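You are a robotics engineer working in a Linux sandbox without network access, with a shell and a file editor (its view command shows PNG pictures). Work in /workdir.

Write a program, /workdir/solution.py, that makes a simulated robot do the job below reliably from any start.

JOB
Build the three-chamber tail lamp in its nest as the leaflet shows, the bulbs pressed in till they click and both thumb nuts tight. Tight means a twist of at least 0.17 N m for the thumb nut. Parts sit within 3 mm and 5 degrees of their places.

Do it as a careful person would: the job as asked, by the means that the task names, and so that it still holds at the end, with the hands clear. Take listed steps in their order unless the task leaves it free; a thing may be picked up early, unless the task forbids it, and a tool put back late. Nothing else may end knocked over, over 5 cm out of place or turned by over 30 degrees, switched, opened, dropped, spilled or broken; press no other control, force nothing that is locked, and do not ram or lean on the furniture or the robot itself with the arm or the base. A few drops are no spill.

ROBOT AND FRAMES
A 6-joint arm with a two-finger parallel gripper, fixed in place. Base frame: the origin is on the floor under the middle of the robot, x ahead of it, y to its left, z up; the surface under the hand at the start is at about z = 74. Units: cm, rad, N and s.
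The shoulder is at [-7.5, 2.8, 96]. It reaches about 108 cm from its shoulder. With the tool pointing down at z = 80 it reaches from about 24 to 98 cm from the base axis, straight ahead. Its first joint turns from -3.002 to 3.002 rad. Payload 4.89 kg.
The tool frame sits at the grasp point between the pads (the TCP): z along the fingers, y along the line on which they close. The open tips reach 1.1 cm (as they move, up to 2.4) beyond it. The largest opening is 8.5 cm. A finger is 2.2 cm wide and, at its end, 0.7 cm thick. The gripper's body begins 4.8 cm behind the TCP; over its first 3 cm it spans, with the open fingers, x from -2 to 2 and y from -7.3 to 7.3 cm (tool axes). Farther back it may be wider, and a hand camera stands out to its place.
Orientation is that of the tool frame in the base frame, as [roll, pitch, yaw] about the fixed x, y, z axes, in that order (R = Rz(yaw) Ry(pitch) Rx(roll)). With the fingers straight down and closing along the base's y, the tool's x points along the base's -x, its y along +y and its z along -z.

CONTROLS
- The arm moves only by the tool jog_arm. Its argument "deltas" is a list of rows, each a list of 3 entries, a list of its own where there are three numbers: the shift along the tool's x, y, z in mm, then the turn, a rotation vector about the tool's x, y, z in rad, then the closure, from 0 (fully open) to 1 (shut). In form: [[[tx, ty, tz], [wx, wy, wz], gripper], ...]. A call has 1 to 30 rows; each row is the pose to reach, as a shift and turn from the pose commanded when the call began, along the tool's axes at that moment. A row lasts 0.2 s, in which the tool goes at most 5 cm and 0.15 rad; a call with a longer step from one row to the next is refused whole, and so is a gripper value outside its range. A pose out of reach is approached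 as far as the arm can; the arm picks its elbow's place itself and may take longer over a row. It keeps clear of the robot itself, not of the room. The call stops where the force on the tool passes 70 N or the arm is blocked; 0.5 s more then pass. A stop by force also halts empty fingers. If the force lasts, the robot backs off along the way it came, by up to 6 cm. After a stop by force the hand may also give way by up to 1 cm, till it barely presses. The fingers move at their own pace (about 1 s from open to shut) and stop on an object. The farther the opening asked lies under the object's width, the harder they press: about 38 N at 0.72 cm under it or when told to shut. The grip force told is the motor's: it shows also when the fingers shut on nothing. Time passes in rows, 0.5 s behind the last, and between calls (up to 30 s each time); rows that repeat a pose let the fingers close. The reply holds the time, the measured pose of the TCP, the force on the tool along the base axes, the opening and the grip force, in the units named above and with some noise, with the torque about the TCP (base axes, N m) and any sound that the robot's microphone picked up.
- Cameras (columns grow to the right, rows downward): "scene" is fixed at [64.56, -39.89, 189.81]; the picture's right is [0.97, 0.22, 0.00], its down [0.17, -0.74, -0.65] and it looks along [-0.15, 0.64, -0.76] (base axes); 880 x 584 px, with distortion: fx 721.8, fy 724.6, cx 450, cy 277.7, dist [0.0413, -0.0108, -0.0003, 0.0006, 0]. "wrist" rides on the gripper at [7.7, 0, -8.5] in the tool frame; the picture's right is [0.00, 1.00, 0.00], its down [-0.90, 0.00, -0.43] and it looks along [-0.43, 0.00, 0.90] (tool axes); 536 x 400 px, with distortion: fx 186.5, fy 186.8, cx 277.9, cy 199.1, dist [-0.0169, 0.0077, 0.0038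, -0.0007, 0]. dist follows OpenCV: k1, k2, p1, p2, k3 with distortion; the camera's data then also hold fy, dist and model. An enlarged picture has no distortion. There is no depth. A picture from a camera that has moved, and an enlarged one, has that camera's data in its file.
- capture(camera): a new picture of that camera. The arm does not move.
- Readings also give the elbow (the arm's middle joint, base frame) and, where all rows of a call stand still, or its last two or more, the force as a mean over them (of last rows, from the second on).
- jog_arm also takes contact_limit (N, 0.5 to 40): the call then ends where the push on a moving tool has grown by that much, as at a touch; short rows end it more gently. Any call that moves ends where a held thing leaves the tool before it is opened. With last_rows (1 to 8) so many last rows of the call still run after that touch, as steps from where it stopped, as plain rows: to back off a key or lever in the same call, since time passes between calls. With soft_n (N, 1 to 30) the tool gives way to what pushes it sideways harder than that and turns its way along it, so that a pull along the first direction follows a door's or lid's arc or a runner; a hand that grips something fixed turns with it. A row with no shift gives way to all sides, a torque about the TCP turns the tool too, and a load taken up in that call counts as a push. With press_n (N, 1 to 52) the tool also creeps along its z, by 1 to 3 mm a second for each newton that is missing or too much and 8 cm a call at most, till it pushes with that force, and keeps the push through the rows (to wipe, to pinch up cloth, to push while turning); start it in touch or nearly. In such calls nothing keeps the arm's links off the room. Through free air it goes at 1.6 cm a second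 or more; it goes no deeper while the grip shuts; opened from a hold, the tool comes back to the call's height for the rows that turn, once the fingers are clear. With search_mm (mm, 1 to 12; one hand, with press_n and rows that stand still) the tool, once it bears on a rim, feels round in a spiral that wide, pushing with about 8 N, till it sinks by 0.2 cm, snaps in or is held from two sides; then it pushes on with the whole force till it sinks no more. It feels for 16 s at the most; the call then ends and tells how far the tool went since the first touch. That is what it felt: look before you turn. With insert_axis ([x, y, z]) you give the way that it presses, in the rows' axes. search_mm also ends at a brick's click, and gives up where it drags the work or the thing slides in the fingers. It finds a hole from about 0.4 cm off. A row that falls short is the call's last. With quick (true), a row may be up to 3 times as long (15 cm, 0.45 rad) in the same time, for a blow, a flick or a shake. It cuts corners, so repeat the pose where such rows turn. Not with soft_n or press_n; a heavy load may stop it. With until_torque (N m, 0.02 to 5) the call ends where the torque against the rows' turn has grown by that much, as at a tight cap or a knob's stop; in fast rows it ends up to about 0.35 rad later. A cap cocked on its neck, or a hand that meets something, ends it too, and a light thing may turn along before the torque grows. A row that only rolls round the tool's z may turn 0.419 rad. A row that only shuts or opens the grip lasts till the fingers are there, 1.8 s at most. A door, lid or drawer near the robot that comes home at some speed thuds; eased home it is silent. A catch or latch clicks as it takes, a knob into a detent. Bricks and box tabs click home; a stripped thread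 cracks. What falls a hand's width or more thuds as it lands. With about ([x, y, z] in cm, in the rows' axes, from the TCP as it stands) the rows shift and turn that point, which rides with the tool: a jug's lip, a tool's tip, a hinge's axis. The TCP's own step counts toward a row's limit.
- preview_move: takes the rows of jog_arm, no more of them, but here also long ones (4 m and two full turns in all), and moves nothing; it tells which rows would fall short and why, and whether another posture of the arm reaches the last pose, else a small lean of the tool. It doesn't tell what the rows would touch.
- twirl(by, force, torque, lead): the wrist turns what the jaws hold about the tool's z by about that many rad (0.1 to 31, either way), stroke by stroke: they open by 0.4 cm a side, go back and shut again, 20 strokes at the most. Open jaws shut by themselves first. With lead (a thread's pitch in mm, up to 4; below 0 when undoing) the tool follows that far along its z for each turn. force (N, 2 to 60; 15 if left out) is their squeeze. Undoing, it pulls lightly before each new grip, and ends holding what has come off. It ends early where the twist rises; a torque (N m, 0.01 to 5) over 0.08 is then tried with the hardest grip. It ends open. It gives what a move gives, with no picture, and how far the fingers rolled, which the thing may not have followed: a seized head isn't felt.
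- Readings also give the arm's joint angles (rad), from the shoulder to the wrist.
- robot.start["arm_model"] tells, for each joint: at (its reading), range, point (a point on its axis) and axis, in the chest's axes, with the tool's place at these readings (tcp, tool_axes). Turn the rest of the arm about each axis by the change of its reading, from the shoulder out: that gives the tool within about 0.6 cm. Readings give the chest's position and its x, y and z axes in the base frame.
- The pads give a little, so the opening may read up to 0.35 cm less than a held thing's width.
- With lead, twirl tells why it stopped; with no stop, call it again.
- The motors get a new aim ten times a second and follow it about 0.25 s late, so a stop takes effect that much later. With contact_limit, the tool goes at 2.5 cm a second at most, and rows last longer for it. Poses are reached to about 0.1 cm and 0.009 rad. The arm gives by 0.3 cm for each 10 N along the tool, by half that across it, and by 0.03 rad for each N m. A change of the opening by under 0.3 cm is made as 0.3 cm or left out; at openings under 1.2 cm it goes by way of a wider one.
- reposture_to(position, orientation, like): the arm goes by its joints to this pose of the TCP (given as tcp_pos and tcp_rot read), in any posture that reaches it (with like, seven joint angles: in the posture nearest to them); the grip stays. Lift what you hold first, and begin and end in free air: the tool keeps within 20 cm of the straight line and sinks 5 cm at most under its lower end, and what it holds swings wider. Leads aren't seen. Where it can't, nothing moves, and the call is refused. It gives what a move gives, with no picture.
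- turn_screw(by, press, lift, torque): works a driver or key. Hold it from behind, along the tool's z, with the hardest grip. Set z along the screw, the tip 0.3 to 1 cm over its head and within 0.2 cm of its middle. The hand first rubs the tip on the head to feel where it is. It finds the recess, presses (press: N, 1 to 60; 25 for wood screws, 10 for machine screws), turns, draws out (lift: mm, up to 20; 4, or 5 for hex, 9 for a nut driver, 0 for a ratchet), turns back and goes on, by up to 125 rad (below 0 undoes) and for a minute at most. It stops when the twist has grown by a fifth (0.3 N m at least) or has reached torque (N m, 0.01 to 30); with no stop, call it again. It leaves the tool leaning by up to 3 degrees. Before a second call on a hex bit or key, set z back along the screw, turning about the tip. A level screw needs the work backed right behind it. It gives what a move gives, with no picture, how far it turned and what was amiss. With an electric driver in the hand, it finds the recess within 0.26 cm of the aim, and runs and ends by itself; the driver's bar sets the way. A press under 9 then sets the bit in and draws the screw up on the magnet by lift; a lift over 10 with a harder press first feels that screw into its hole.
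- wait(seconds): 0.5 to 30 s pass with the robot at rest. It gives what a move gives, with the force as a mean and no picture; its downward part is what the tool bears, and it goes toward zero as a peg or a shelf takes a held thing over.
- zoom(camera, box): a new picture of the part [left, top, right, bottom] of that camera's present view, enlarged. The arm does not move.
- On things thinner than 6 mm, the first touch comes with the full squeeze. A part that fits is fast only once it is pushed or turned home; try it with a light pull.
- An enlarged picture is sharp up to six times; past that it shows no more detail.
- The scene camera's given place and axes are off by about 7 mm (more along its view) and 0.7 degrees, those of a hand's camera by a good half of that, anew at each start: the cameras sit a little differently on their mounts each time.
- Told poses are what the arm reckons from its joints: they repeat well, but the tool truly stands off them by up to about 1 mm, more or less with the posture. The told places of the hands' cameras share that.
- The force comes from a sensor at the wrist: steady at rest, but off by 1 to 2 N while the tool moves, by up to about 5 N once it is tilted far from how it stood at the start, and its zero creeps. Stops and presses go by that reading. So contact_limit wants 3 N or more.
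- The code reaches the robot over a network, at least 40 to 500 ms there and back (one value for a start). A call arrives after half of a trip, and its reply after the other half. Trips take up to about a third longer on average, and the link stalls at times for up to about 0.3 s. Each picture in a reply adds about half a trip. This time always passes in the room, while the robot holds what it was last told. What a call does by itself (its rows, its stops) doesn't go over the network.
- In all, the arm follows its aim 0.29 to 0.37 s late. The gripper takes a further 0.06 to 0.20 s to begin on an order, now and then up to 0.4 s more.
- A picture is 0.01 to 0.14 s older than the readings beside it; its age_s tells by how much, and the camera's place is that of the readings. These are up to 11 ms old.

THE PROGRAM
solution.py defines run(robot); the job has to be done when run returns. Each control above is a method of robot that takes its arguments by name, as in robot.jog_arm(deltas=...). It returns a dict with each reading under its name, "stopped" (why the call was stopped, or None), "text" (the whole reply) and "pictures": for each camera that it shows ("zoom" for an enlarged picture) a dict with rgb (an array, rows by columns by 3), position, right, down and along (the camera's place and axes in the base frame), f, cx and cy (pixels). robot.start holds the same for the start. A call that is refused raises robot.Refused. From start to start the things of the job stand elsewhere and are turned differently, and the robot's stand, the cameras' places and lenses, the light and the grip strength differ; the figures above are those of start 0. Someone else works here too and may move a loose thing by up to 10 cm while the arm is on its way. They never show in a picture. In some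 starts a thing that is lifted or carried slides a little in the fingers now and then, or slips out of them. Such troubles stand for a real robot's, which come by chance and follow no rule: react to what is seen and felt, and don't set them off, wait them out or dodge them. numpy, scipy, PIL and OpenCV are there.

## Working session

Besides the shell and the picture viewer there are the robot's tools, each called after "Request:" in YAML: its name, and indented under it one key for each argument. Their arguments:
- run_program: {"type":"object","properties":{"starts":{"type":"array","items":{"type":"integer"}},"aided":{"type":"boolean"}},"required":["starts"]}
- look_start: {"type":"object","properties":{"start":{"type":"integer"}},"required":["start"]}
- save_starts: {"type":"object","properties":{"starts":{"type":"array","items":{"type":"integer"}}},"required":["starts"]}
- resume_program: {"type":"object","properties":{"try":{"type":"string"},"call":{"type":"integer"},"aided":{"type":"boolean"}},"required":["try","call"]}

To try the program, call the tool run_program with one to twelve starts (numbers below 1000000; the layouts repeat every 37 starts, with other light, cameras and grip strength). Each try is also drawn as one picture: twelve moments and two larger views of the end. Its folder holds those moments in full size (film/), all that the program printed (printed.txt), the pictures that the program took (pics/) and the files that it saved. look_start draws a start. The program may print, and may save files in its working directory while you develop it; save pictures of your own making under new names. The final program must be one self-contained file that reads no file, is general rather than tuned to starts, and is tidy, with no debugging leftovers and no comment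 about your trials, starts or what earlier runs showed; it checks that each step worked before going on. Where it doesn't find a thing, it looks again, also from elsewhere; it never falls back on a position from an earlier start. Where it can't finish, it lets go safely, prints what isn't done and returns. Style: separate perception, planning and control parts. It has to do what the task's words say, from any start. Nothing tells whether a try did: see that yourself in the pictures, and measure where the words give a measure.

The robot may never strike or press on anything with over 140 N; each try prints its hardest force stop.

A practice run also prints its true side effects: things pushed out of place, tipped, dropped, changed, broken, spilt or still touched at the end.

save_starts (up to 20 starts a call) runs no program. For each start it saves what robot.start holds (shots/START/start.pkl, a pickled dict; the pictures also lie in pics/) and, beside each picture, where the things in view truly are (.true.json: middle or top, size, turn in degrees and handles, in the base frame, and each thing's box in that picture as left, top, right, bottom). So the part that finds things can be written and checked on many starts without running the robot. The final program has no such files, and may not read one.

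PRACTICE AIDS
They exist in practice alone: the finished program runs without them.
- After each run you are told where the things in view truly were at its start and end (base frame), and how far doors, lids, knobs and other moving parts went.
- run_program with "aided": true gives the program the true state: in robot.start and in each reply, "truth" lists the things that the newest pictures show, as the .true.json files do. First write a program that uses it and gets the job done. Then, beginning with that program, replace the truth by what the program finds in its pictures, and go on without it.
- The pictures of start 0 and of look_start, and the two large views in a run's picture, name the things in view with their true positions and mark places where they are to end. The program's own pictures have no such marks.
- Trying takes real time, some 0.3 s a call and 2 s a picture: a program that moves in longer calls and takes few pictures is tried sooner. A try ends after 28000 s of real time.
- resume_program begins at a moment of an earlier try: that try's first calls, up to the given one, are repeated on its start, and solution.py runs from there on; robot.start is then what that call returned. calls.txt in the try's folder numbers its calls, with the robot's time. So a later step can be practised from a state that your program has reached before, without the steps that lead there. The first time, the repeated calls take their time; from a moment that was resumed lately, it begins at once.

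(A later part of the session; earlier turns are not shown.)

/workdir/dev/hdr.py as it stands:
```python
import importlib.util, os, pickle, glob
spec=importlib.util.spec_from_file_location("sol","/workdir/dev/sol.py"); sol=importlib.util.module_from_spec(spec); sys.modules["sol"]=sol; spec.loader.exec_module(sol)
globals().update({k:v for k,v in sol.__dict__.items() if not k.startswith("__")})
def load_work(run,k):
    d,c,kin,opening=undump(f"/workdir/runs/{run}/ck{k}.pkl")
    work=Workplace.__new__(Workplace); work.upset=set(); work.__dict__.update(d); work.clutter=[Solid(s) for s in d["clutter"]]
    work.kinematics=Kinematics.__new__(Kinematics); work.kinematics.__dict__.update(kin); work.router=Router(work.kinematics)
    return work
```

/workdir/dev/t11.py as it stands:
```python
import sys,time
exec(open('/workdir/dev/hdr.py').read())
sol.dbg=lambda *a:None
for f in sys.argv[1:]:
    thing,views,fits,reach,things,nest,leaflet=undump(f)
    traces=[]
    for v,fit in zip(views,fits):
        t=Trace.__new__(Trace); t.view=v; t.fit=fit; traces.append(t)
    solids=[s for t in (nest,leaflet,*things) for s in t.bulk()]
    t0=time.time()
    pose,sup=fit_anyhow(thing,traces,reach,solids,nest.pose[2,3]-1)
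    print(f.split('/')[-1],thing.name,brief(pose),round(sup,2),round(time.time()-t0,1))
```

```bash
cd /workdir && cat src/d_plan2.py
```

```text
# ======================================================================================
# Planning: grasps and seats
# ======================================================================================

@dataclass
class Grasp:
    """The tool's pose on a part. final tells whether the part can be fitted from this hold."""
    pose: np.ndarray
    width: float
    opening: float
    cost: float
    final: bool = True


def pinch(tip, axes, width, gap, cost, final=True):
    """The grasp that brings the middle of the fingertips' ends to a point."""
    return Grasp(make_pose(tip - tip_reach(width) * axes[:, 2], axes), width, width + 2 * gap, cost, final)


def backed(pose, distance):
    """The tool's pose moved upwards in the plane of its pads."""
    return shifted(pose, distance * unit(UP - pose[2, 1] * pose[:3, 1]))


def bulb_grasps(bulb):
    """Slanted holds from the dome's side, from which a lying bulb can be stood up; any others only shift it."""
    slope = np.arcsin(np.clip(bulb.pose[2, 2], -1, 1))
    directions = heading(bulb.pose[:3, 2]) + np.arange(8 if slope > 1.35 else 1) * np.pi / 4
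    for direction, gap, lean, shallow in itertools.product(directions, (0.6, 0.35), np.radians(np.arange(-60, 61, 5)),
                                                           (0, 0.35) if slope > 0.3 else (0,)):
        off_axis = np.pi / 2 - lean - slope
        tip = bulb.position + UP * (max(-0.6, PAD_HALF_WIDTH * abs(np.sin(lean)) - 0.85) + shallow)
        cost = 0.6 - gap + 4 * shallow
        if 0.45 < off_axis < 0.95:
            axes = hand_down(direction + np.pi, lean) @ rot_z(np.pi)
            yield pinch(tip, axes, 2.0, gap, cost + 2 * abs(off_axis - 0.7))
        for flip, roll in itertools.product((0, np.pi), (0, 0.2, -0.2)) if round(np.degrees(lean)) % 15 == 0 else ():
            axes = turn(roll * level(direction)) @ hand_down(direction + np.pi, lean) @ rot_z(flip)
            yield pinch(tip + UP * 1.3 * abs(roll), axes, 2.0, gap, cost + abs(lean) + 15 * abs(roll), False)


def round_grasps(thing, width, low, high, final_slant):
    """Holds across a lens or nut, with the pads between the heights low and high on it.

    Those come cheapest from which it can be set upright, or else laid on its side, with the least lean of the hand.
    """
    axis = thing.pose[:3, 2]
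    floor = carry(thing.pose, thing.shape.corners)[:, 2].min() + 0.12
    for gap, lean, facing in itertools.product((0.7, 0.4), (0, 0.25, -0.25, 0.5, -0.5, 0.78, -0.78),
                                               np.arange(24) * np.pi / 12):
        axes = hand_down(facing, lean)
        skew = axes[:, 1] @ axis
        axes = swing(axes[:, 1], axes[:, 1] - skew * axis) @ axes
        slant = angle_between(axes[:, 2], -axis)
        over_flange = thing.kind == "lens" and slant > 1.75
        if abs(skew) > 0.25 or over_flange and slant < 2.2:
            continue
        corner = PAD_HALF_WIDTH * np.sin(slant)
        tip = thing.position + axis * (low + corner if slant < 1.75 else high - corner)
        beyond_axis = min(corner, 0.75, 1 if slant < 1.0 else width / 2 - 0.17 - PAD_HALF_WIDTH * abs(np.cos(slant)))
        tip += beyond_axis * np.cross(axis, unit(np.cross(axes[:, 2], axis)))
        tip[2] = max(tip[2], floor + PAD_HALF_WIDTH * abs(axes[2, 0]))
        later_lean, detour = (slant, 0) if slant < 1.0 else (abs(slant - np.pi / 2), 3)
        cost = 0.7 - gap + 2 * max(abs(lean), later_lean) + detour + abs(skew)
        yield pinch(tip, axes, FLANGE_WIDTH if over_flange else width, gap, cost, slant < final_slant)


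def end_grasps(thing):
    """Holds from end to end of a bulb, lens or nut that lies on its side; they serve to shift it into the open."""
    axis = thing.pose[:3, 2]
    low, high = thing.shape.corners[:, 2].min(), thing.shape.corners[:, 2].max()
    for gap, lean, side, shallow in itertools.product((0.6, 0.3), np.arange(-4, 5) * 0.15, (-1, 1), (0, 0.3)):
        axes = hand_down(heading(axis) - side * np.pi / 2, lean)
        depth = max(-0.6, PAD_HALF_WIDTH * abs(np.sin(lean)) - 0.85) + shallow
        if abs(axis[2]) < 0.45 and depth < -0.2:
            yield pinch(thing.position + axis * (low + high) / 2 + UP * depth, swing(axes[:, 1], side * axis) @ axes,
                        high - low, gap, 6 - gap + abs(lean) + 4 * shallow, False)


def plate_grasps(plate, places, width, lows):
    """Holds across a long part; the gasket and the bezel are fitted only when held near their middles."""
    for gap, x, low, flip, lean in itertools.product((0.7, 0.4), places, lows, (0, np.pi), (0, 0.2, -0.2, 0.4, -0.4)):
        tip = carry(plate.pose, (x, 0, low + PAD_HALF_WIDTH * abs(np.sin(lean))))
        cost = 0.7 - gap + 0.1 * abs(x) + 3 * abs(lean) + 3 * (low - lows[0])
        yield pinch(tip, plate.pose[:3, :3] @ hand_down(flip, lean), width, gap, cost, x in places[:3])


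def rim_grasps(plate):
    """Holds by its faces at the upper rim of a long part that leans steeply; they serve to lay it down elsewhere."""
    body = plate.shape.solids[0]
    _, half_width, thickness = body.corners.max(0)
    upwards = np.sign(plate.pose[2, 1])
    for x, depth, side in itertools.product((0, -3, 3, -8, 8), (1.3, 0.7), (-1, 1)):
        axes = plate.pose[:3, :3] @ np.c_[(side * upwards, 0, 0), (0, 0, side), (0, -upwards, 0)]
        tip = carry(plate.pose, (x, upwards * (half_width - depth), thickness / 2))
        if axes[2, 2] < -0.55:
            yield pinch(tip, axes, thickness, 0.55, 6 - depth + 0.1 * abs(x), False)


def grasps_of(thing):
    if thing.kind == "bulb":
        return [*bulb_grasps(thing), *end_grasps(thing)]
    if thing.kind == "lens":
        return [*round_grasps(thing, 4.5, 0.9, 2.9, 0.55), *end_grasps(thing)]
    if thing.kind == "nut":
        return [*round_grasps(thing, 2.34, 0.4, 1.55, 0.15), *end_grasps(thing)]
    if thing.kind == "reflector":
        return list(plate_grasps(thing, (0, -6, 6), 3.7, (0.45,)))
    lows = (-0.8, -0.45, -0.1, 0.1) if thing.kind == "gasket" else (-0.15, 0.1)
    return [*plate_grasps(thing, (0, -3, 3, -6, 6), 5.6, lows), *rim_grasps(thing)]


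SEAT_HEIGHTS = {"reflector": POCKET_FLOOR, "bulb": SOCKET_TOP + BULB_SHOULDER, "gasket": HOUSING_TOP,
                "lens": GASKET_TOP, "bezel": COLLAR_TOP, "nut": BEZEL_TOP}
# How far over its seat a part is clear of all that it goes over.
HOVER_HEIGHTS = {"reflector": 3.6, "bulb": 2.6, "gasket": 4.0, "lens": 3.6, "bezel": 4.0, "nut": 2.2}
# How far over its seat the hand lets go of it at the latest.
RELEASE_HEIGHTS = {"bulb": 0.35, "gasket": 0.8}


def seat_poses(kind, seat):
    """The poses in which a part is right in its seat."""
    count = 24 if kind in ROUND else 2
    return [seat @ spun(rot_z(angle)) for angle in np.arange(count) * 2 * np.pi / count]


class GraspPlanner:
    """Chooses how to take a part and how to set it down, among the other things on the bench."""
    LIFT = 4.5
    RELEASE_GAP = 0.35

    def __init__(self, kinematics, obstacles, table_z):
        self.kinematics, self.table_z = kinematics, table_z
        self.room = Clearance(obstacles, -np.inf)
        self.floor = Clearance([], table_z)

    def strains(self, poses, rise):
        """How awkward each pose, and the one over it, is for the arm; infinite if out of reach or in the way."""
        joints, within = self.kinematics.solve([*poses, *[shifted(pose, UP * rise) for pose in poses]])
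        strain = 1.5 * ramp(-joints[:, 2], -0.7, -0.3) + ramp(-np.abs(np.sin(joints[:, 4])), -0.7, -0.35)
        strain += 0.05 * np.abs(joints[:, 5]) + ramp(np.abs(joints[:, 5]), 2.6, 3.0)
        links = self.kinematics.links(joints)
        within &= self.room.clears(links) & self.floor.clears(links)
        return np.where(within, strain, np.inf).reshape(2, -1).max(0)

    def tightness(self, pose, opening, least):
        """How little room the hand has on its way down to the pose; infinite under the least."""
        if self.floor.of_hand([pose], opening) < 0.03:
            return np.inf
        room = self.room.of_hand([backed(pose, rise) for rise in (0, 1.2, 2.5, self.LIFT)], opening)
        return np.inf if room < least else 1 - min(room, 1)

    def cheapest(self, options, costs, surcharge):
        """The option with the least cost plus surcharge, and that sum; surcharges are never negative."""
        best = (None, np.inf)
        for index in np.argsort(costs):
            if costs[index] >= best[1]:
                break
            total = costs[index] + surcharge(options[index])
            if total < best[1]:
                best = (options[index], total)
        return best

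    def landing(self, kind, hold, width, targets):
        """The target that suits a part held at hold in the tool's frame, and its cost."""
        def tool(target):
            return shifted(target, UP * RELEASE_HEIGHTS.get(kind, 0)) @ inverse(hold)

        strains = self.strains([tool(target) for target in targets], HOVER_HEIGHTS[kind])
        return self.cheapest(targets, strains,
                             lambda target: self.tightness(tool(target), width + 2 * self.RELEASE_GAP, 0.02))

    def grasp(self, thing, grasps, landing_cost):
        if not grasps:
            return None
        costs = np.array([grasp.cost for grasp in grasps]) + self.strains([grasp.pose for grasp in grasps], self.LIFT)

        def surcharge(grasp):
            tightness = self.tightness(grasp.pose, grasp.opening, 0.12)
            return tightness + (landing_cost(inverse(grasp.pose) @ thing.pose, grasp) if tightness < np.inf else 0)

        return self.cheapest(grasps, costs, surcharge)[0]

    def direct(self, thing, targets):
        """A grasp from which the part can go straight to its seat, or None."""
        known = {}

        def landing_cost(hold, grasp):
            key = tuple(np.round(hold[:3, 2:].ravel(), 1))
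            if key not in known or thing.kind not in ROUND:
                known[key] = self.landing(thing.kind, hold, grasp.width, targets)[1]
            return known[key]

        return self.grasp(thing, [grasp for grasp in grasps_of(thing) if grasp.final], landing_cost)

    def any_grasp(self, thing, dearest=np.inf):
        return self.grasp(thing, [grasp for grasp in grasps_of(thing) if grasp.cost < dearest], lambda hold, grasp: 0)

    def dragging(self, thing):
        """The pose of the shut fingertips on a part's middle, or None, and the shift that takes it most into the open."""
        points = carry(thing.pose, outer_points(thing.kind))
        middle = carry(thing.pose, SHAPES[thing.kind].solids[-1].middle * (0, 0, 1))
        top = points[np.linalg.norm((points - middle)[:, :2], axis=1) < 1.3, 2].max()
        poses = [make_pose((*middle[:2], top + tip_reach(0)), hand_down(facing)) for facing in np.arange(12) * np.pi / 6]
        costs = self.strains(poses, self.LIFT) + [abs(pose[:3, 1] @ thing.pose[:3, 0]) for pose in poses]
        pose = self.cheapest(poses, costs, lambda pose: self.tightness(pose, 0, 0))[0]
        ways = [length * level(angle) for angle in np.arange(16) * np.pi / 8 for length in (3, 5)]

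        def merit(way):
            rooms = [self.room.of_points(points + share * way) for share in (0.2, 0.4, 0.7, 1)]
            return rooms[-1] + 3 * min(*rooms, 0) - 0.1 * np.linalg.norm(way)

        return pose, max(ways, key=merit)

    def parking(self, kind, hold, width, spots, targets):
        """Where to lay a held part so that it can be taken better from there; None if nowhere."""
        for resting in resting_poses(kind, hold):
            righted = kind not in ROUND or resting[2, 2] > 0.5
            for spot in spots[:250]:
                poses = [shifted(spun(rot_z(angle)) @ resting, spot) for angle in np.arange(12) * np.pi / 6]
                poses = [pose for pose in poses if self.room.of_points(carry(pose, outer_points(kind))) > 2]
                while poses:
                    pose = self.landing(kind, hold, width, poses)[0]
                    if pose is None:
                        break
                    thing = Thing(kind, pose)
                    if self.direct(thing, targets) if righted else self.any_grasp(thing, 2.6 - 2.4 * resting[2, 2]):
                        return pose
                    poses = [other for other in poses if other is not pose]
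        return None


def resting_poses(kind, hold):
    """The poses in which a part held so can be set on a level top at the origin; upright first, upside down last."""
    ways = {"bulb": [(-0.05, 0.97)], "lens": [(np.pi / 2, 0), (-0.13, 2.55), (-np.pi / 2, LENS_HEIGHT)],
            "nut": [(np.pi / 2, 0), (0, 1.135), (-np.pi / 2, NUT_HEIGHT)]}
    options = [hand_down(0, lean) @ hold[:3, :3] for lean in np.radians(sorted(range(-58, 59, 2), key=abs))]
    for slope, height in ways.get(kind, [(np.pi / 2, 0.15)]):
        misses = [abs(np.arcsin(np.clip(axes[2, 2], -1, 1)) - slope) for axes in options]
        axes = next(axes for axes, miss in zip(options, misses) if miss < min(misses) + 0.02)
        if min(misses) < 0.3:
            wanted = np.cos(slope) * level(heading(axes[:, 2])) + np.sin(slope) * UP
            yield make_pose(UP * height, swing(axes[:, 2], wanted) @ axes)


@functools.cache
def outer_points(kind):
    return np.vstack([surface_points(solid, 0.9) for solid in SHAPES[kind].bulk])
```

```bash
cd /workdir && cat src/f_job.py
```

```text
# ======================================================================================
# The job: getting to know the bench
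# ======================================================================================

# Places over which to look at the bench: x and y in the nest's frame, and how the camera is turned.
MAIN_STATIONS = [(-38, -8, 0), (-36, 14, 0), (0, -8, 0), (0, 8, 0), (36, 14, 0), (38, -8, 0)]
SIDE_STATIONS = [(52, 6, 0.6), (40, 26, 0.6), (28, 24, 1.2), (16, 10, 0), (-16, 10, 0), (-28, 24, -1.2),
                 (-42, 24, -0.6), (-52, 2, -0.6), (-18, -14, 0), (18, -14, 0)]
LOOK_DISTANCES = {"reflector": 22, "bulb": 20, "gasket": 25, "lens": 22, "bezel": 25, "nut": 20}


class Workplace:
    """The robot together with what it knows of the bench."""

    def __init__(self, robot):
        self.arm = Arm(robot)
        self.cameras = Cameras(robot, self.arm)
        self.kinematics = Kinematics(robot.start)
        self.router = Router(self.kinematics)
        self.first_view = View(robot.start["pictures"]["scene"])
        self.nest = None
        self.leaflet = None
        self.things = []
        self.clutter = []
        self.mat_points = np.zeros((0, 3))
        self.held = None
        self.hold = None
        self.lost = []
        self.upset = set()
        self.nest_views = []

    @property
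    def table_z(self):
        return self.nest.pose[2, 3] - NEST_THICKNESS if self.nest else TABLE_Z

    @property
    def load(self):
        return carry(self.hold, outer_points(self.held.kind)) if self.held else None

    def loose(self):
        return [thing for thing in self.things if not thing.fitted and thing is not self.held]

    def on_nest(self, x=0.0, y=0.0, z=0.0):
        return self.nest.pose @ make_pose((x, y, z))

    def solids(self, ignored=None):
        """The bodies of the known things that stand on the bench."""
        things = [thing for thing in (self.nest, self.leaflet, *self.things) if thing not in (None, self.held, ignored)]
        return [solid for thing in things for solid in thing.bulk()]

    def obstacles(self, ignored=None):
        return self.solids(ignored) + self.clutter

    def clearance(self):
        return Clearance(self.obstacles(), self.table_z)

    def route(self, goal):
        opening = max(self.arm.opening, self.arm.asked_opening)
        return self.router.route(self.arm.pose, goal, self.clearance(), opening, self.load)

    def travel(self, *goals):
        """Goes to the first of the goals that has a clear way."""
        clearance = self.clearance()
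        for goal, reachable in zip(goals, self.kinematics.reaches(goals)):
            if reachable and (len(goals) == 1 or clearance.of_hand([goal], self.arm.opening, self.load) > 1):
                way = self.route(goal)
                if way:
                    self.arm.follow(way)
                    return goal
        raise Setback("there is no clear way")

    def viewpoints(self, point, distance, facing=None, slant=0.0):
        """Poses from which to look at the point, the wanted one first."""
        outward = heading(self.kinematics.outward(point))
        facing = outward if facing is None else facing
        options = [(facing + swivel, slant + more, distance * farther)
                   for more, farther in ((0, 1), (0.2, 1), (0.4, 1.1), (0.6, 1.3), (0.8, 1.6))
                   for swivel in (0, wrap(outward - facing), 0.5, -0.5, 1.0, -1.0)]
        return [viewpoint(point, reach, direction, lean) for direction, lean, reach in options]

    def first_looks(self):
        """Views in which to seek the nest: those of the start, then new ones from high over the robot's front."""
        yield self.first_view
        yield self.cameras.wide
        for direction in (0.0, -0.8, 0.8):
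            self.travel(make_pose(50 * level(direction) + UP * (TABLE_Z + 36), hand_down(direction)))
            yield self.cameras.scene()
            yield self.cameras.wrist()

    def get_bearings(self):
        """Finds the nest and the leaflet roughly."""
        for view in self.first_looks():
            nest = find_nest(view, (50, 0), 85)
            leaflet = None if nest is None else find_leaflet([view], nest)
            if leaflet is not None:
                self.nest, self.leaflet = Thing("bare nest", nest), Thing("leaflet", leaflet)
                return
        raise Setback("the nest and its leaflet are not to be seen")

    def calibrate(self):
        """Finds the nest's exact pose and the true seat of the hand's camera, from views all round the nest."""
        facing = heading(self.nest.pose[:3, 1])
        self.travel(*self.viewpoints(carry(self.nest.pose, (0, -2, 2)), 27, facing))
        rough = find_nest(self.cameras.wrist(), self.nest.position, 25)
        if rough is not None:
            self.leaflet.pose = rough @ inverse(self.nest.pose) @ self.leaflet.pose
            self.nest.pose = rough
        views = [self.cameras.close_up(carry(self.nest.pose, box_corners((-16, 16), (-5, 5), (0,))))]
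        for swivel, distance, slant in ((-1.45, 19, 0.1), (-0.5, 15, 0.75), (0, 15, 0.1), (0.5, 15, 0.75),
                                        (1.45, 19, 0.1)):
            self.travel(*self.viewpoints(carry(self.nest.pose, (0, 0, 2)), distance, facing + swivel, slant))
            views.append(self.cameras.close_up(carry(self.nest.pose, box_corners((-9, 9), (-5, 5), (1,)))))
        mount, pose, support = calibrate_mount(views, self.nest.pose)
        dbg("mount", mount[:3, 3], turn_vector(mount[:3, :3]), brief(pose), support)  #DEV
        if support < 0.72:
            raise Setback("the views of the nest do not agree")
        self.cameras.mount, self.nest.pose = mount, pose

    def survey(self, stations):
        """Looks over the bench from stations given in the nest's frame."""
        views = []
        for x, y, swivel in stations:
            try:
                self.travel(*self.viewpoints(self.on_nest(x, y)[:3, 3], 32, heading(self.nest.pose[:3, 1]) + swivel))
            except Setback:
                continue
            views += self.cameras.panorama()
        if not views:
            raise Setback("no place from which to look over the bench is in reach")
        leaflet = find_leaflet(views, self.nest.pose, self.leaflet.pose)
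        if leaflet is not None:
            self.leaflet.pose = leaflet
        chart = self.refresh(views, self.on_nest(0, 5, 0.5), (68, 38))
        self.mat_points = np.vstack([self.mat_points, chart.points[~chart.grown(~chart.bench(), 4)][::37]])

    def refresh(self, views, frame, halves, *unlisted):
        """Brings the list of loose things and the clutter up to date with what the views show."""
        fixed = [self.nest, self.leaflet] + [thing for thing in self.things if thing.fitted]
        chart = Overhead(views, frame, halves, 0.2, [solid for thing in fixed for solid in thing.bulk()])
        for thing in self.loose():
            if chart.read(chart.valid, carry(thing.pose, outer_points(thing.kind))).mean() > 0.7:
                if not still_there(thing, best_views(views, thing.position)):
                    dbg("   gone", thing.name, brief(thing.pose))  #DEV
                    self.things.remove(thing)
        found, clutter = find_things(chart, self.table_z, [*self.loose(), *unlisted])
        self.things += found
        self.clutter = [solid for solid in self.clutter if chart.read(chart.valid, solid.middle[None]) < 0.5] + clutter
        dbg("   refresh: new", [(t.name, t.position.round(1), round(t.support, 2)) for t in found], len(self.clutter), "clutter")  #DEV
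        return chart

    def look_round(self, point, distance, *unlisted):
        """Looks down on a place and takes stock of what lies round it."""
        self.travel(*self.viewpoints(point, distance))
        view = self.cameras.close_up(point + box_corners((-10, 10), (-10, 10), (0,)))
        self.refresh([view], make_pose((*point[:2], self.table_z + 1.5)), (24, 24), *unlisted)

    def find(self, kind, colour):
        """The loose part of this kind, freshly seen; it is sought ever more widely if it is not where it was."""
        def alike(things):
            return [thing for thing in things if (thing.kind, thing.colour) == (kind, colour)]

        for thing in alike(self.lost):
            self.lost.remove(thing)
            if self.seek(thing):
                return thing
        for stations in (None, None, MAIN_STATIONS, SIDE_STATIONS, MAIN_STATIONS):
            if stations:
                self.survey(stations)
            for thing in sorted(alike(self.loose()),
                                key=lambda thing: flat_distance(thing.position, self.nest.position) - 40 * thing.support):
                self.look_round(thing.position, LOOK_DISTANCES[kind])
                if thing in self.things and self.locate(thing):
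                    return thing
                self.look_round(thing.position, 36)
            if stations and not alike(self.loose()):
                for place in self.odd_patches(kind):
                    thing = Thing(kind, make_pose(place), colour)
                    if self.seek(thing):
                        return thing
        raise Impasse(f"{colour} {kind}: it is not to be seen on the bench".strip())

    def odd_patches(self, kind):
        """Places where the bench shows something unknown that is big enough to be such a part, and then the nest."""
        least = 0.3 * np.ptp(SHAPES[kind].corners, axis=0).max()
        patches = [solid for solid in self.clutter if solid.radius > least
                   and self.kinematics.reaches(self.viewpoints(solid.middle, 32)[:1])[0]]
        return [solid.middle for solid in sorted(patches, key=lambda solid: solid.radius)[:6]] + [self.nest.position]

    def locate(self, thing):
        """Fixes the pose of the part under the camera; a part that does not bear this out is struck off."""
        views = [self.close_up(thing)]
        if thing.kind == "bulb":
            across = [heading(thing.pose[:3, 2]) + side for side in (-np.pi / 2, np.pi / 2)]
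            across.sort(key=lambda facing: -level(facing) @ self.kinematics.outward(thing.position))
            self.travel(*self.viewpoints(thing.position, 16, across[0], 0.7))
            views.append(self.close_up(thing))
            thing.pose, thing.support = fit_lying_bulb(thing, views, self.table_z, views[0].blockers, True)
        else:
            thing.pose, thing.support = fit_level(thing.kind, views, thing.pose, 0.7)
        dbg("located", thing.name, brief(thing.pose), round(thing.support, 2))  #DEV
        show("locate " + thing.name, views, [(thing.shape, thing.pose)])  #DEV
        if thing.support > (0.5 if thing.kind in ROUND else 0.7) and thing.kind not in self.upset:
            return True
        self.things.remove(thing)
        return self.examine(thing) and self.enter(thing)

    def uncover(self, thing):
        """A part that is lifted from a rest leaves that rest standing where the part hid it."""
        if thing.kind in PLATES and abs(thing.position[2] - self.table_z - REST_HEIGHT) < 0.4:
            self.clutter.append(box((-10, 10), (-3.5, 3.5), (-REST_HEIGHT, 0)).at(thing.pose))

    def lose(self, thing):
        """Strikes a part off the list; it lies somewhere near its last pose, and maybe not as it should."""
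        thing.fitted = False
        if thing in self.things:
            self.things.remove(thing)
        self.lost.append(thing)
        self.upset.add(thing.kind)

    def enter(self, thing):
        """Puts a part on the list and takes stock of what lies round it."""
        self.things = [other for other in self.things if other.fitted or other.kind != thing.kind
                       or flat_distance(other.position, thing.position) > 1.5]
        self.look_round(thing.position, 30, thing)
        self.things.append(thing)
        return True

    def seek(self, thing):
        """Looks for a stray part on the nest, if it was last near there, and round its last place."""
        last = make_pose((*thing.position[:2], self.table_z + 1.5))
        if (np.abs(carry(inverse(self.nest.pose), thing.position)[:2]) < (22, 12)).all():
            if self.seek_on_nest(thing, self.look_over_nest()):
                return self.enter(thing)
        thing.pose = last
        views = self.look_about(thing.position, 32, 13 + thing.shape.radius / 2)
        traces = [Trace(view, thing, self.solids()) for view in views]
        return self.fit_anyhow(thing, traces, 16, 0.3) and self.examine(thing) and self.enter(thing)

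    def seek_on_nest(self, thing, views):
        """Tells a part on or by the nest from the rest by what has changed there."""
        thing.pose = self.on_nest(0, 0, 2)
        loose = [solid for other in self.loose() for solid in other.bulk()]
        traces = [Trace(view, thing, loose, changes(view, before, thing.position[2]))
                  for view, before in zip(views, self.nest_views)]
        dump(f"nest{_shots[0] + 1}", (views, self.nest_views))  #DEV
        return self.fit_anyhow(thing, traces, 22, 0.25, *self.open_seats(thing.kind)) and self.examine(thing, traces)

    def open_seats(self, kind):
        """The seats into which a lens or a nut may have fallen."""
        places = {"lens": CHAMBERS.values(), "nut": STUDS}.get(kind, ())
        seats = [self.on_nest(x, 0, SEAT_HEIGHTS[kind] + 0.6 * (kind == "nut")) for x in places]
        taken = [thing.position for thing in self.things if thing.kind == kind]
        return [seat for seat in seats if all(flat_distance(seat[:3, 3], place) > 1 for place in taken)]

    def examine(self, thing, traces=()):
        """Fixes the pose of a part that is not on the list from close views all round, however it lies."""
        middle = carry(thing.pose, thing.shape.corners.mean(0))
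        views = self.look_about(middle, LOOK_DISTANCES[thing.kind] - 2, thing.shape.radius + 1.5)
        traces = [*traces, *[Trace(view, thing, self.solids()) for view in views]]
        if not self.fit_anyhow(thing, traces, thing.shape.radius + 2, 0.42, thing.pose):
            return False
        if thing.kind == "bulb":
            thing.pose, thing.support = fit_roll(thing.pose, views)
        return True

    def fit_anyhow(self, thing, traces, reach, least, *hints):
        dump(f"stray{_shots[0] + 1}", (thing, [t.view for t in traces], [t.fit for t in traces], reach, self.things, self.nest, self.leaflet))  #DEV
        thing.pose, thing.support = fit_anyhow(thing, traces, reach, self.solids(), self.table_z, hints)
        dbg("stray", thing.name, brief(thing.pose), round(thing.support, 2))  #DEV
        show("stray " + thing.name, [t.view for t in traces[-3:]], [(thing.shape, thing.pose)])  #DEV
        return thing.support > least

    def look_about(self, point, distance, half):
        """Views of a place from its left, from above and from its right."""
        self.arm.asked_opening = FULL_OPENING
        outward = heading(self.kinematics.outward(point))
        views = []
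        for swivel, slant in ((-1.2, 0.6), (0, 0), (1.2, 0.6)):
            self.travel(*self.viewpoints(point, distance, outward + swivel, slant))
            views.append(self.cameras.close_up(point + np.vstack([ring(half, z) for z in (-1, 1)])))
            views[-1].blockers += self.leaflet.bulk()
        return views

    def look_over_nest(self):
        """Three views of the nest, from the same places each time."""
        self.arm.asked_opening = FULL_OPENING
        views = []
        for index, (x, slant) in enumerate(((-12, 0.5), (0, 0.0), (12, 0.5))):
            options = self.viewpoints(self.on_nest(x, 0, 2)[:3, 3], 28, heading(self.nest.pose[:3, 1]), slant)
            self.travel(*[view.tool for view in self.nest_views[index:index + 1]], *options)
            views.append(self.cameras.close_up(carry(self.nest.pose, box_corners((-19, 19), (-8, 8), (2,)))))
        return views

    def watch_nest(self):
        """Takes the views of the nest by which a part that falls on it can later be told from the rest."""
        self.nest_views = self.look_over_nest()

    def sits(self, part):
        """Whether the nest shows the part at its pose, at a glance or else at a closer look."""
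        views = self.look_over_nest()
        pose, support = fit_pose(part.shape, views, part.pose, (0.2, 0.2, 0.2, 0.005, 0.02, 0.02), reach=0.3)
        dbg("sits", part.name, brief(inverse(part.pose) @ pose), round(support, 2), round(mismatch(part.kind, pose, part.pose), 2))  #DEV
        show("sits", views, [(part.shape, pose)])  #DEV
        if support < 0.58 or mismatch(part.kind, pose, part.pose) > 0.28:
            seen = Thing(part.kind, part.pose, part.colour)
            if not self.seek_on_nest(seen, views) or mismatch(part.kind, seen.pose, part.pose) > 0.3:
                return False
        self.nest_views = views
        return True

    def close_up(self, thing):
        """An enlarged view of a part; what else is known to stand in front of it is left out of any fit."""
        view = self.cameras.close_up(np.vstack([carry(thing.pose, thing.shape.corners),
                                                thing.position + box_corners(*[(-1.7, 1.7)] * 3)]))
        near = [other for other in (self.leaflet, *self.things) if other is not thing and other is not self.held]
        view.blockers += [solid for other in near if other.kind not in PLATES for solid in other.bulk()]
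        return view
```

```bash
cd /workdir && time python3 dev/t11.py runs/032_start44/stray22.pkl runs/032_start44/stray23.pkl runs/032_start44/stray32.pkl runs/032_start44/stray33.pkl runs/032_start44/stray37.pkl runs/032_start44/stray38.pkl runs/032_start44/stray42.pkl runs/032_start44/stray43.pkl 2>&1 | cut -c1-220 | tail -40
```

```text
stray22.pkl clear bulb [45.306 45.509 78.862] z[-0.555  0.249  0.794] h-89.58 0.68 2.5
stray23.pkl clear bulb [45.346 45.436 79.015] z[-0.137  0.16   0.978] h134.17 0.55 4.8
stray32.pkl clear bulb [45.069 45.485 78.907] z[-0.509  0.199  0.837] h-48.23 0.71 2.5
stray33.pkl clear bulb [44.871 45.658 78.965] z[ 0.707 -0.581 -0.405] h177.78 0.78 4.9
stray37.pkl clear bulb [45.096 45.492 78.834] z[-0.504  0.198  0.841] h-64.54 0.67 2.5
stray38.pkl clear bulb [44.867 45.678 78.945] z[ 0.702 -0.576 -0.42 ] h177.66 0.76 4.7
stray42.pkl clear bulb [45.082 45.522 78.833] z[-0.525  0.251  0.814] h-63.90 0.7 2.4
stray43.pkl clear bulb [44.87  45.668 78.983] z[ 0.707 -0.583 -0.4  ] h-179.64 0.79 3.9
real	0m28.653s
user	0m41.606s
sys	0m0.652s
```

```bash
cd /workdir && python3 build.py && cat src/z_dev.py | head -60 && cat build.py
```

```text
2552 lines


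import pickle as _pk, time as _time, sys as _sys, traceback as _tb
_LOG = open("log.txt", "w") if __name__ != "sol" else _sys.stdout
np.set_printoptions(precision=3, suppress=True, linewidth=200)


def dbg(*a):
    print(*a, file=_LOG, flush=True)


class Recorder:
    def __init__(self, robot):
        self._r, self.start, self.Refused, self.n, self.truth, self.t = robot, robot.start, robot.Refused, CALL0, {}, 0

    def __getattr__(self, name):
        def call(**kw):
            r = getattr(self._r, name)(**kw)
            self.n += 1
            if "truth" in r:
                self.last_truth = r["truth"]
                for t in r["truth"] if isinstance(r["truth"], list) else []:
                    if "centre" in t:
                        seen = self.truth.setdefault(t["name"], [])
                        if not any(np.abs(np.subtract(m, t["centre"])).max() < 0.25 for m in seen):
                            seen.append(t["centre"])
                            dbg("   TRUTH", t["name"], t["centre"], "yaw", t.get("yaw"), "tilt", t.get("tilt"))
            if "tcp_pos" in r:
                skip = ("time", "tcp_", "ft_", "grip", "joint", "elbow", "chest")
                extra = [l for l in r["text"].split("\n") if not l.startswith(skip)]
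                o = {k: v for k, v in kw.items() if k not in ("deltas", "insert_axis")}
                dbg(f"  #{self.n} t{r['time']} {name[:5]}{len(kw.get('deltas', ''))}", o or "", r["tcp_pos"], "F", r["ft_force"], "T", r["ft_torque"], "w", r["grip_width"], r["gripper_force"], *extra)
            return r
        return call


_shots = [0]


def show(tag, views, items):
    """items: (shape, pose)"""
    ims = []
    for v in views:
        im = np.ascontiguousarray(v.rgb[..., ::-1])
        for k, (shape, pose) in enumerate(items):
            for u in v.project(visible_edges(v, shape, pose)[0]):
                cv2.circle(im, (int(u[0] * 8), int(u[1] * 8)), 6, ((255, 0, 255), (0, 255, 255), (255, 255, 0))[k % 3], -1, cv2.LINE_AA, 3)
        ims.append(cv2.copyMakeBorder(im, 0, 600 - im.shape[0], 0, 0, 0)[:max(w.rgb.shape[0] for w in views)])
    _shots[0] += 1
    f = f"ov{_shots[0]:03d}_{tag.replace(' ', '_')}.jpg"
    cv2.imwrite(f, np.hstack(ims), [1, 88])
    dbg("  >", f)
    return f


def dump(name, obj):
    def slim(o):
        if isinstance(o, View):
            return ("view", {k: v for k, v in o.__dict__.items() if k not in ("smooth", "blockers")}, [(s.corners, s.planes) for s in o.blockers])
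        if isinstance(o, Thing):
import sys, re, glob
# build.py [final] [extra files...]
args = sys.argv[1:]
final = 'final' in args
extra = [a for a in args if a.endswith('.py')]
files = sorted(glob.glob('/workdir/src/[a-y]_*.py'))
text = ''.join(open(f).read() for f in files)
if final:
    text = ''.join(l for l in text.splitlines(True) if '#DEV' not in l)
else:
    o = dict(a.split('=') for a in args if '=' in a)
    call = 0
    if 'resume' in o:
        call = int(re.search(rf"CHECKPOINT step {o['first']} call (\d+)", open(f"/workdir/runs/{o['resume']}/log.txt").read()).group(1))
        print('resume', o['resume'], 'call', call)
    text += f"\nRESUME, FIRST, LAST, CALL0 = {o.get('resume')!r}, {o.get('first', 0)}, {o.get('last', 99)}, {call}\n"
    text += ''.join('\n' + open(f).read() for f in extra) + open('/workdir/src/z_dev.py').read()
open('/workdir/solution.py', 'w').write(text.rstrip('\n') + '\n')
if not final:
    open('/workdir/dev/sol.py', 'w').write(text)
compile(text, 'solution.py', 'exec')
print(len(text.splitlines()), 'lines')
```

Request:
run_program:
  starts: [7,17,19,37,74,75,77,79,80,82]
  aided: true

```text
start 7: the program ran to its end; ended at 1250 s after 491 calls; force stops 0; side effects: none; picture: runs/033_start7/film.png
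truly, at the start (base frame, cm): triple reflector middle [23.0, 46.4, 74.8], turned 132.0 degrees; lamp gasket middle [22.4, 66.8, 75.6], turned 40.0 degrees; lamp bezel middle [60.2, 31.3, 75.8], turned 33.0 degrees; orange lens middle [34.8, 37.8, 75.8], turned -147.0 degrees; red lens middle [60.9, 13.9, 75.8], turned 16.0 degrees; white lens middle [78.5, 20.1, 75.8], turned -36.0 degrees; orange wedge bulb middle [43.4, 65.5, 75.0], turned 134.0 degrees; clear wedge bulb middle [35.8, 62.9, 75.0], turned -32.0 degrees; clear wedge bulb middle [28.8, 86.2, 75.0], turned 149.0 degrees; thumb nut middle [66.1, 7.1, 74.8], turned 127.0 degrees; thumb nut middle [70.2, 23.5, 74.8], turned 126.0 degrees; lamp housing middle [45.2, 45.3, 77.5], turned -45.0 degrees; blue parts rest middle [60.2, 31.3, 74.7], turned -57.0 degrees; leaflet middle [65.4, 67.7, 87.3], turned -48.0 degrees
truly, at the end (base frame, cm): lamp gasket middle [45.3, 45.3, 77.4], turned -45.0 degrees; lamp bezel middle [45.2, 45.4, 78.3], turned -45.0 degrees; orange lens middle [41.0, 49.6, 79.4], turned -130.0 degrees; red lens middle [45.2, 45.3, 79.4], turned 18.0 degrees; white lens middle [49.5, 41.1, 79.4], turned -38.0 degrees; thumb nut middle [53.6, 37.0, 79.6], turned 135.0 degrees; thumb nut middle [36.9, 53.6, 79.6], turned 142.0 degrees; lamp housing middle [45.2, 45.3, 77.5], turned -45.0 degrees; blue parts rest middle [60.2, 31.3, 74.7], turned -57.0 degrees; leaflet middle [65.4, 67.7, 87.3], turned -48.0 degrees

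start 17: the program ran to its end; ended at 1465 s after 567 calls; force stops 0; side effects: none; picture: runs/033_start17/film.png
truly, at the start (base frame, cm): triple reflector middle [39.0, 46.9, 74.8], turned 111.0 degrees; lamp gasket middle [30.1, 68.6, 75.6], turned 45.0 degrees; lamp bezel middle [73.6, 27.4, 75.8], turned 49.0 degrees; orange lens middle [80.9, 4.3, 75.8], turned -43.0 degrees; red lens middle [74.4, 45.4, 75.8], turned 130.0 degrees; white lens middle [50.2, 38.9, 75.8], turned 138.0 degrees; orange wedge bulb middle [39.0, 65.2, 75.0], turned -121.0 degrees; clear wedge bulb middle [45.0, 64.4, 75.0], turned 132.0 degrees; clear wedge bulb middle [15.7, 79.8, 75.0], turned -101.0 degrees; thumb nut middle [84.1, 49.2, 74.8], turned -82.0 degrees; thumb nut middle [90.4, 6.9, 74.8], turned -160.0 degrees
truly, at the end (base frame, cm): lamp gasket middle [55.8, 48.8, 77.4], turned -45.0 degrees; lamp bezel middle [55.8, 48.8, 78.3], turned -45.0 degrees; orange lens middle [51.6, 53.0, 79.4], turned 4.0 degrees; red lens middle [55.8, 48.8, 79.4], turned 103.0 degrees; white lens middle [60.1, 44.5, 79.4], turned 110.0 degrees; thumb nut middle [47.5, 57.1, 79.6], turned -93.0 degrees; thumb nut middle [64.2, 40.5, 79.6], turned -141.0 degrees; lamp housing middle [55.9, 48.8, 77.5], turned -45.0 degrees; blue parts rest middle [73.6, 27.4, 74.7], turned -41.0 degrees; leaflet middle [67.7, 73.6, 87.3], turned -48.0 degrees

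start 19: the program ran to its end; ended at 1269 s after 536 calls; force stops 0; side effects: none; picture: runs/033_start19/film.png
truly, at the start (base frame, cm): triple reflector middle [45.2, 39.5, 74.8], turned -55.0 degrees; lamp gasket middle [28.4, 58.7, 75.6], turned 43.0 degrees; lamp bezel middle [70.6, 23.4, 75.8], turned 43.0 degrees; orange lens middle [68.9, 40.1, 75.8], turned -11.0 degrees; red lens middle [78.8, 17.0, 75.8], turned 42.0 degrees; white lens middle [80.0, 8.2, 75.8], turned -39.0 degrees; orange wedge bulb middle [41.0, 79.0, 75.0], turned 121.0 degrees; clear wedge bulb middle [22.4, 62.5, 75.0], turned 89.0 degrees; clear wedge bulb middle [27.7, 83.2, 75.0], turned -153.0 degrees; thumb nut middle [88.3, 24.3, 74.8], turned 58.0 degrees; thumb nut middle [93.1, 27.6, 74.8], turned 63.0 degrees; yellow parts rest middle [28.4, 58.7, 74.7], turned -47.0 degrees; lamp housing middle [55.9, 41.7, 77.5], turned -45.0 degrees; bulb rack middle [28.6, 73.2, 75.0], turned -45.0 degrees
truly, at the end (base frame, cm): lamp gasket middle [55.9, 41.7, 77.4], turned -45.0 degrees; lamp bezel middle [56.0, 41.7, 78.3], turned -45.0 degrees; orange lens middle [51.7, 45.9, 79.4], turned -12.0 degrees; red lens middle [55.9, 41.7, 79.4], turned 43.0 degrees; white lens middle [60.1, 37.5, 79.4], turned -50.0 degrees; thumb nut middle [47.5, 50.0, 79.6], turned 61.0 degrees; thumb nut middle [64.3, 33.4, 79.6], turned 174.0 degrees; lamp housing middle [55.9, 41.7, 77.5], turned -45.0 degrees; blue parts rest middle [70.6, 23.4, 74.7], turned -47.0 degrees; leaflet middle [78.8, 59.7, 87.3], turned -50.0 degrees

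start 37: the program ran to its end; ended at 1727 s after 696 calls; force stops 0; side effects: none; picture: runs/033_start37/film.png
truly, at the start (base frame, cm): triple reflector middle [25.4, 60.1, 74.8], turned 36.0 degrees; lamp gasket middle [24.3, 76.6, 75.6], turned 49.0 degrees; lamp bezel middle [60.6, 34.6, 75.8], turned 48.0 degrees; orange lens middle [68.2, 22.3, 75.8], turned -57.0 degrees; red lens middle [74.7, 13.7, 75.8], turned 30.0 degrees; white lens middle [76.1, 34.8, 75.8], turned -4.0 degrees; orange wedge bulb middle [38.3, 70.0, 75.0], turned -113.0 degrees; clear wedge bulb middle [34.8, 67.8, 75.0], turned -140.0 degrees; clear wedge bulb middle [13.9, 94.2, 75.0], turned -173.0 degrees; thumb nut middle [82.1, 52.3, 74.8], turned 0.0 degrees; thumb nut middle [75.7, 44.5, 74.8], turned 40.0 degrees; lamp housing middle [45.3, 52.3, 77.5], turned -45.0 degrees; blue parts rest middle [60.6, 34.6, 74.7], turned -42.0 degrees
truly, at the end (base frame, cm): lamp gasket middle [45.3, 52.3, 77.4], turned -45.0 degrees; lamp bezel middle [45.4, 52.3, 78.3], turned -45.0 degrees; orange lens middle [41.0, 56.5, 79.4], turned -25.0 degrees; red lens middle [45.3, 52.3, 79.4], turned 27.0 degrees; white lens middle [49.6, 48.1, 79.4], turned -18.0 degrees; thumb nut middle [53.7, 44.0, 79.6], turned 75.0 degrees; thumb nut middle [36.9, 60.6, 79.6], turned 43.0 degrees; lamp housing middle [45.3, 52.3, 77.5], turned -45.0 degrees; blue parts rest middle [60.6, 34.6, 74.7], turned -42.0 degrees; leaflet middle [65.5, 76.4, 87.3], turned -39.0 degrees
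bezel at +0 cm: the move was stopped: stopped in row 5: the held thing left the tool; the commanded pose is now the measured one
nut at +12 cm: the move was stopped: stopped in row 10: the held thing left the tool; the commanded pose is now the measured one

start 74: the program ran to its end; ended at 1395 s after 571 calls; force stops 0; side effects: none; picture: runs/033_start74/film.png
truly, at the start (base frame, cm): triple reflector middle [25.4, 60.1, 74.8], turned 36.0 degrees; lamp gasket middle [24.3, 76.6, 75.6], turned 49.0 degrees; lamp bezel middle [60.6, 34.6, 75.8], turned 48.0 degrees; orange lens middle [68.2, 22.3, 75.8], turned -57.0 degrees; red lens middle [74.7, 13.7, 75.8], turned 30.0 degrees; white lens middle [76.1, 34.8, 75.8], turned -4.0 degrees; orange wedge bulb middle [38.3, 70.0, 75.0], turned -113.0 degrees; clear wedge bulb middle [34.8, 67.8, 75.0], turned -140.0 degrees; clear wedge bulb middle [13.9, 94.2, 75.0], turned -173.0 degrees; thumb nut middle [82.1, 52.3, 74.8], turned 0.0 degrees; thumb nut middle [75.7, 44.5, 74.8], turned 40.0 degrees
truly, at the end (base frame, cm): lamp gasket middle [45.3, 52.4, 77.4], turned -45.0 degrees; lamp bezel middle [45.2, 52.4, 78.3], turned -45.0 degrees; orange lens middle [41.0, 56.5, 79.4], turned -27.0 degrees; red lens middle [45.3, 52.3, 79.4], turned 30.0 degrees; white lens middle [49.5, 48.0, 79.4], turned -21.0 degrees; thumb nut middle [53.7, 44.0, 79.6], turned -42.0 degrees; thumb nut middle [36.9, 60.6, 79.6], turned 37.0 degrees; lamp housing middle [45.3, 52.3, 77.5], turned -45.0 degrees; blue parts rest middle [60.6, 34.6, 74.7], turned -42.0 degrees; leaflet middle [65.5, 76.4, 87.3], turned -39.0 degrees
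bezel at +0 cm: it does not go into its seat

start 75: the program ran to its end; ended at 1361 s after 523 calls; force stops 0; side effects: none; picture: runs/033_start75/film.png
truly, at the start (base frame, cm): triple reflector middle [51.5, 39.7, 74.8], turned -36.0 degrees; lamp gasket middle [41.4, 73.7, 75.6], turned 48.0 degrees; lamp bezel middle [77.6, 31.1, 75.8], turned 46.0 degrees; orange lens middle [79.6, 10.7, 75.8], turned -28.0 degrees; red lens middle [96.4, 32.6, 75.8], turned -66.0 degrees; white lens middle [96.4, 16.3, 75.8], turned 58.0 degrees; orange wedge bulb middle [26.1, 78.4, 75.0], turned 26.0 degrees; clear wedge bulb middle [47.9, 60.6, 75.0], turned 109.0 degrees; clear wedge bulb middle [41.8, 65.1, 75.0], turned 174.0 degrees; thumb nut middle [84.5, 27.0, 74.8], turned -77.0 degrees; thumb nut middle [81.5, 19.1, 74.8], turned 56.0 degrees
truly, at the end (base frame, cm): lamp gasket middle [63.0, 48.8, 77.4], turned -45.0 degrees; lamp bezel middle [63.0, 48.9, 78.3], turned -45.0 degrees; orange lens middle [58.7, 53.1, 79.4], turned 14.0 degrees; red lens middle [62.9, 48.9, 79.4], turned -106.0 degrees; white lens middle [67.3, 44.7, 79.4], turned 56.0 degrees; thumb nut middle [54.5, 57.1, 79.6], turned -64.0 degrees; thumb nut middle [71.3, 40.5, 79.6], turned 73.0 degrees; lamp housing middle [62.9, 48.8, 77.5], turned -45.0 degrees; blue parts rest middle [77.6, 31.1, 74.7], turned -44.0 degrees; leaflet middle [87.1, 63.4, 87.3], turned -38.0 degrees

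start 77: the program ran to its end; ended at 1307 s after 556 calls; force stops 0; side effects: none; picture: runs/033_start77/film.png
truly, at the start (base frame, cm): triple reflector middle [49.5, -29.3, 74.8], turned -35.0 degrees; lamp gasket middle [69.1, -29.6, 75.6], turned -46.0 degrees; lamp bezel middle [28.3, -68.6, 75.8], turned -45.0 degrees; orange lens middle [39.4, -88.7, 75.8], turned 76.0 degrees; red lens middle [16.5, -86.1, 75.8], turned 27.0 degrees; white lens middle [11.1, -64.5, 75.8], turned 177.0 degrees; orange wedge bulb middle [88.7, -32.0, 75.0], turned -104.0 degrees; clear wedge bulb middle [57.5, -54.0, 75.0], turned -4.0 degrees; clear wedge bulb middle [59.4, -40.6, 75.0], turned -83.0 degrees; thumb nut middle [1.1, -74.7, 74.8], turned 157.0 degrees; thumb nut middle [33.2, -44.6, 74.8], turned 56.0 degrees; lamp housing middle [45.3, -52.3, 77.5], turned -135.0 degrees; blue parts rest middle [28.3, -68.6, 74.7], turned -135.0 degrees
truly, at the end (base frame, cm): lamp gasket middle [45.3, -52.2, 77.4], turned -135.0 degrees; lamp bezel middle [45.4, -52.3, 78.3], turned -135.0 degrees; orange lens middle [49.5, -48.0, 79.4], turned 94.0 degrees; red lens middle [45.3, -52.3, 79.4], turned 24.0 degrees; white lens middle [41.1, -56.5, 79.4], turned -179.0 degrees; thumb nut middle [37.0, -60.7, 79.6], turned 178.0 degrees; thumb nut middle [53.6, -44.0, 79.6], turned 74.0 degrees; lamp housing middle [45.3, -52.3, 77.5], turned -135.0 degrees; blue parts rest middle [28.3, -68.6, 74.7], turned -135.0 degrees; leaflet middle [66.2, -74.5, 87.3], turned -124.0 degrees
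orange lens at -6 cm: it is no longer where it was seen

start 79: the program ran to its end; ended at 1480 s after 608 calls; force stops 0; side effects: none; picture: runs/033_start79/film.png
truly, at the start (base frame, cm): triple reflector middle [30.1, 49.9, 74.8], turned 105.0 degrees; lamp gasket middle [20.7, 67.0, 75.6], turned 72.0 degrees; lamp bezel middle [56.6, 27.5, 75.8], turned 73.0 degrees; orange lens middle [65.3, 46.8, 75.8], turned -72.0 degrees; red lens middle [79.7, 29.4, 75.8], turned 40.0 degrees; white lens middle [46.8, 38.4, 75.8], turned 73.0 degrees; orange wedge bulb middle [5.0, 79.3, 75.3], turned 115.0 degrees; clear wedge bulb middle [30.4, 89.0, 75.0], turned -178.0 degrees; clear wedge bulb middle [44.2, 66.2, 75.0], turned -170.0 degrees; thumb nut middle [72.8, 15.4, 74.8], turned -53.0 degrees; thumb nut middle [68.6, 11.8, 74.8], turned -16.0 degrees; lamp housing middle [45.3, 52.3, 77.5], turned -45.0 degrees; blue parts rest middle [56.6, 27.5, 74.7], turned -17.0 degrees
truly, at the end (base frame, cm): lamp gasket middle [45.3, 52.3, 77.4], turned -45.0 degrees; lamp bezel middle [45.3, 52.4, 78.3], turned -45.0 degrees; orange lens middle [41.0, 56.6, 79.4], turned -55.0 degrees; red lens middle [45.3, 52.4, 79.4], turned 26.0 degrees; white lens middle [49.5, 48.2, 79.4], turned 45.0 degrees; thumb nut middle [36.9, 60.7, 79.6], turned -18.0 degrees; thumb nut middle [53.6, 44.0, 79.6], turned -7.0 degrees; lamp housing middle [45.3, 52.4, 77.5], turned -45.0 degrees; blue parts rest middle [56.6, 27.5, 74.7], turned -17.0 degrees; leaflet middle [68.3, 72.3, 87.3], turned -61.0 degrees
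reflector at +0 cm: it is no longer where it was seen

start 80: the program ran to its end; ended at 1229 s after 543 calls; force stops 0; side effects: none; picture: runs/033_start80/film.png
truly, at the start (base frame, cm): triple reflector middle [33.4, 44.6, 74.8], turned 17.0 degrees; lamp gasket middle [19.8, 67.9, 75.6], turned 37.0 degrees; lamp bezel middle [59.0, 29.7, 75.8], turned 45.0 degrees; orange lens middle [67.9, 48.4, 75.8], turned -96.0 degrees; red lens middle [55.6, 58.6, 75.8], turned 74.0 degrees; white lens middle [75.2, 31.3, 75.8], turned -9.0 degrees; orange wedge bulb middle [21.4, 82.6, 75.0], turned -170.0 degrees; clear wedge bulb middle [42.9, 64.3, 75.0], turned 61.0 degrees; clear wedge bulb middle [29.3, 60.1, 75.0], turned -82.0 degrees; thumb nut middle [73.1, 15.0, 74.8], turned 167.0 degrees; thumb nut middle [70.6, 24.0, 74.8], turned 56.0 degrees; lamp housing middle [48.8, 48.8, 77.5], turned -45.0 degrees; blue parts rest middle [59.0, 29.7, 74.7], turned -45.0 degrees; leaflet middle [68.2, 72.6, 87.3], turned -39.0 degrees
truly, at the end (base frame, cm): lamp gasket middle [48.8, 48.8, 77.4], turned -45.0 degrees; lamp bezel middle [48.8, 48.8, 78.3], turned -45.0 degrees; orange lens middle [44.6, 53.0, 79.4], turned -83.0 degrees; red lens middle [48.8, 48.8, 79.4], turned 29.0 degrees; white lens middle [53.1, 44.6, 79.4], turned -23.0 degrees; thumb nut middle [57.2, 40.5, 79.6], turned -171.0 degrees; thumb nut middle [40.4, 57.1, 79.6], turned 67.0 degrees; lamp housing middle [48.8, 48.8, 77.5], turned -45.0 degrees; blue parts rest middle [59.0, 29.7, 74.7], turned -45.0 degrees; leaflet middle [68.2, 72.6, 87.3], turned -39.0 degrees

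start 82: the program ran to its end; ended at 1302 s after 529 calls; force stops 0; side effects: none; picture: runs/033_start82/film.png
truly, at the start (base frame, cm): triple reflector middle [34.6, 34.2, 74.8], turned 45.0 degrees; lamp gasket middle [16.2, 63.2, 75.6], turned 68.0 degrees; lamp bezel middle [58.7, 30.8, 75.8], turned 48.0 degrees; orange lens middle [38.3, 26.0, 75.8], turned -61.0 degrees; red lens middle [45.6, 62.4, 75.8], turned -145.0 degrees; white lens middle [70.9, 29.0, 75.8], turned 136.0 degrees; orange wedge bulb middle [22.4, 53.8, 75.0], turned -44.0 degrees; clear wedge bulb middle [5.4, 71.3, 75.0], turned -141.0 degrees; clear wedge bulb middle [38.8, 65.3, 75.0], turned -166.0 degrees; thumb nut middle [62.2, 17.3, 74.8], turned -39.0 degrees; thumb nut middle [62.6, 45.8, 74.8], turned -108.0 degrees; lamp housing middle [41.7, 48.8, 77.5], turned -45.0 degrees; blue parts rest middle [58.7, 30.8, 74.7], turned -42.0 degrees
truly, at the end (base frame, cm): lamp gasket middle [41.8, 48.7, 77.4], turned -45.0 degrees; lamp bezel middle [41.8, 48.7, 78.3], turned -45.0 degrees; orange lens middle [37.5, 53.0, 79.4], turned -25.0 degrees; red lens middle [41.8, 48.8, 79.4], turned 170.0 degrees; white lens middle [46.1, 44.6, 79.4], turned 108.0 degrees; thumb nut middle [50.1, 40.5, 79.6], turned -32.0 degrees; thumb nut middle [33.4, 57.1, 79.6], turned -104.0 degrees; lamp housing middle [41.8, 48.8, 77.5], turned -45.0 degrees; blue parts rest middle [58.7, 30.8, 74.7], turned -42.0 degrees; leaflet middle [66.7, 69.4, 87.3], turned -54.0 degrees
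```

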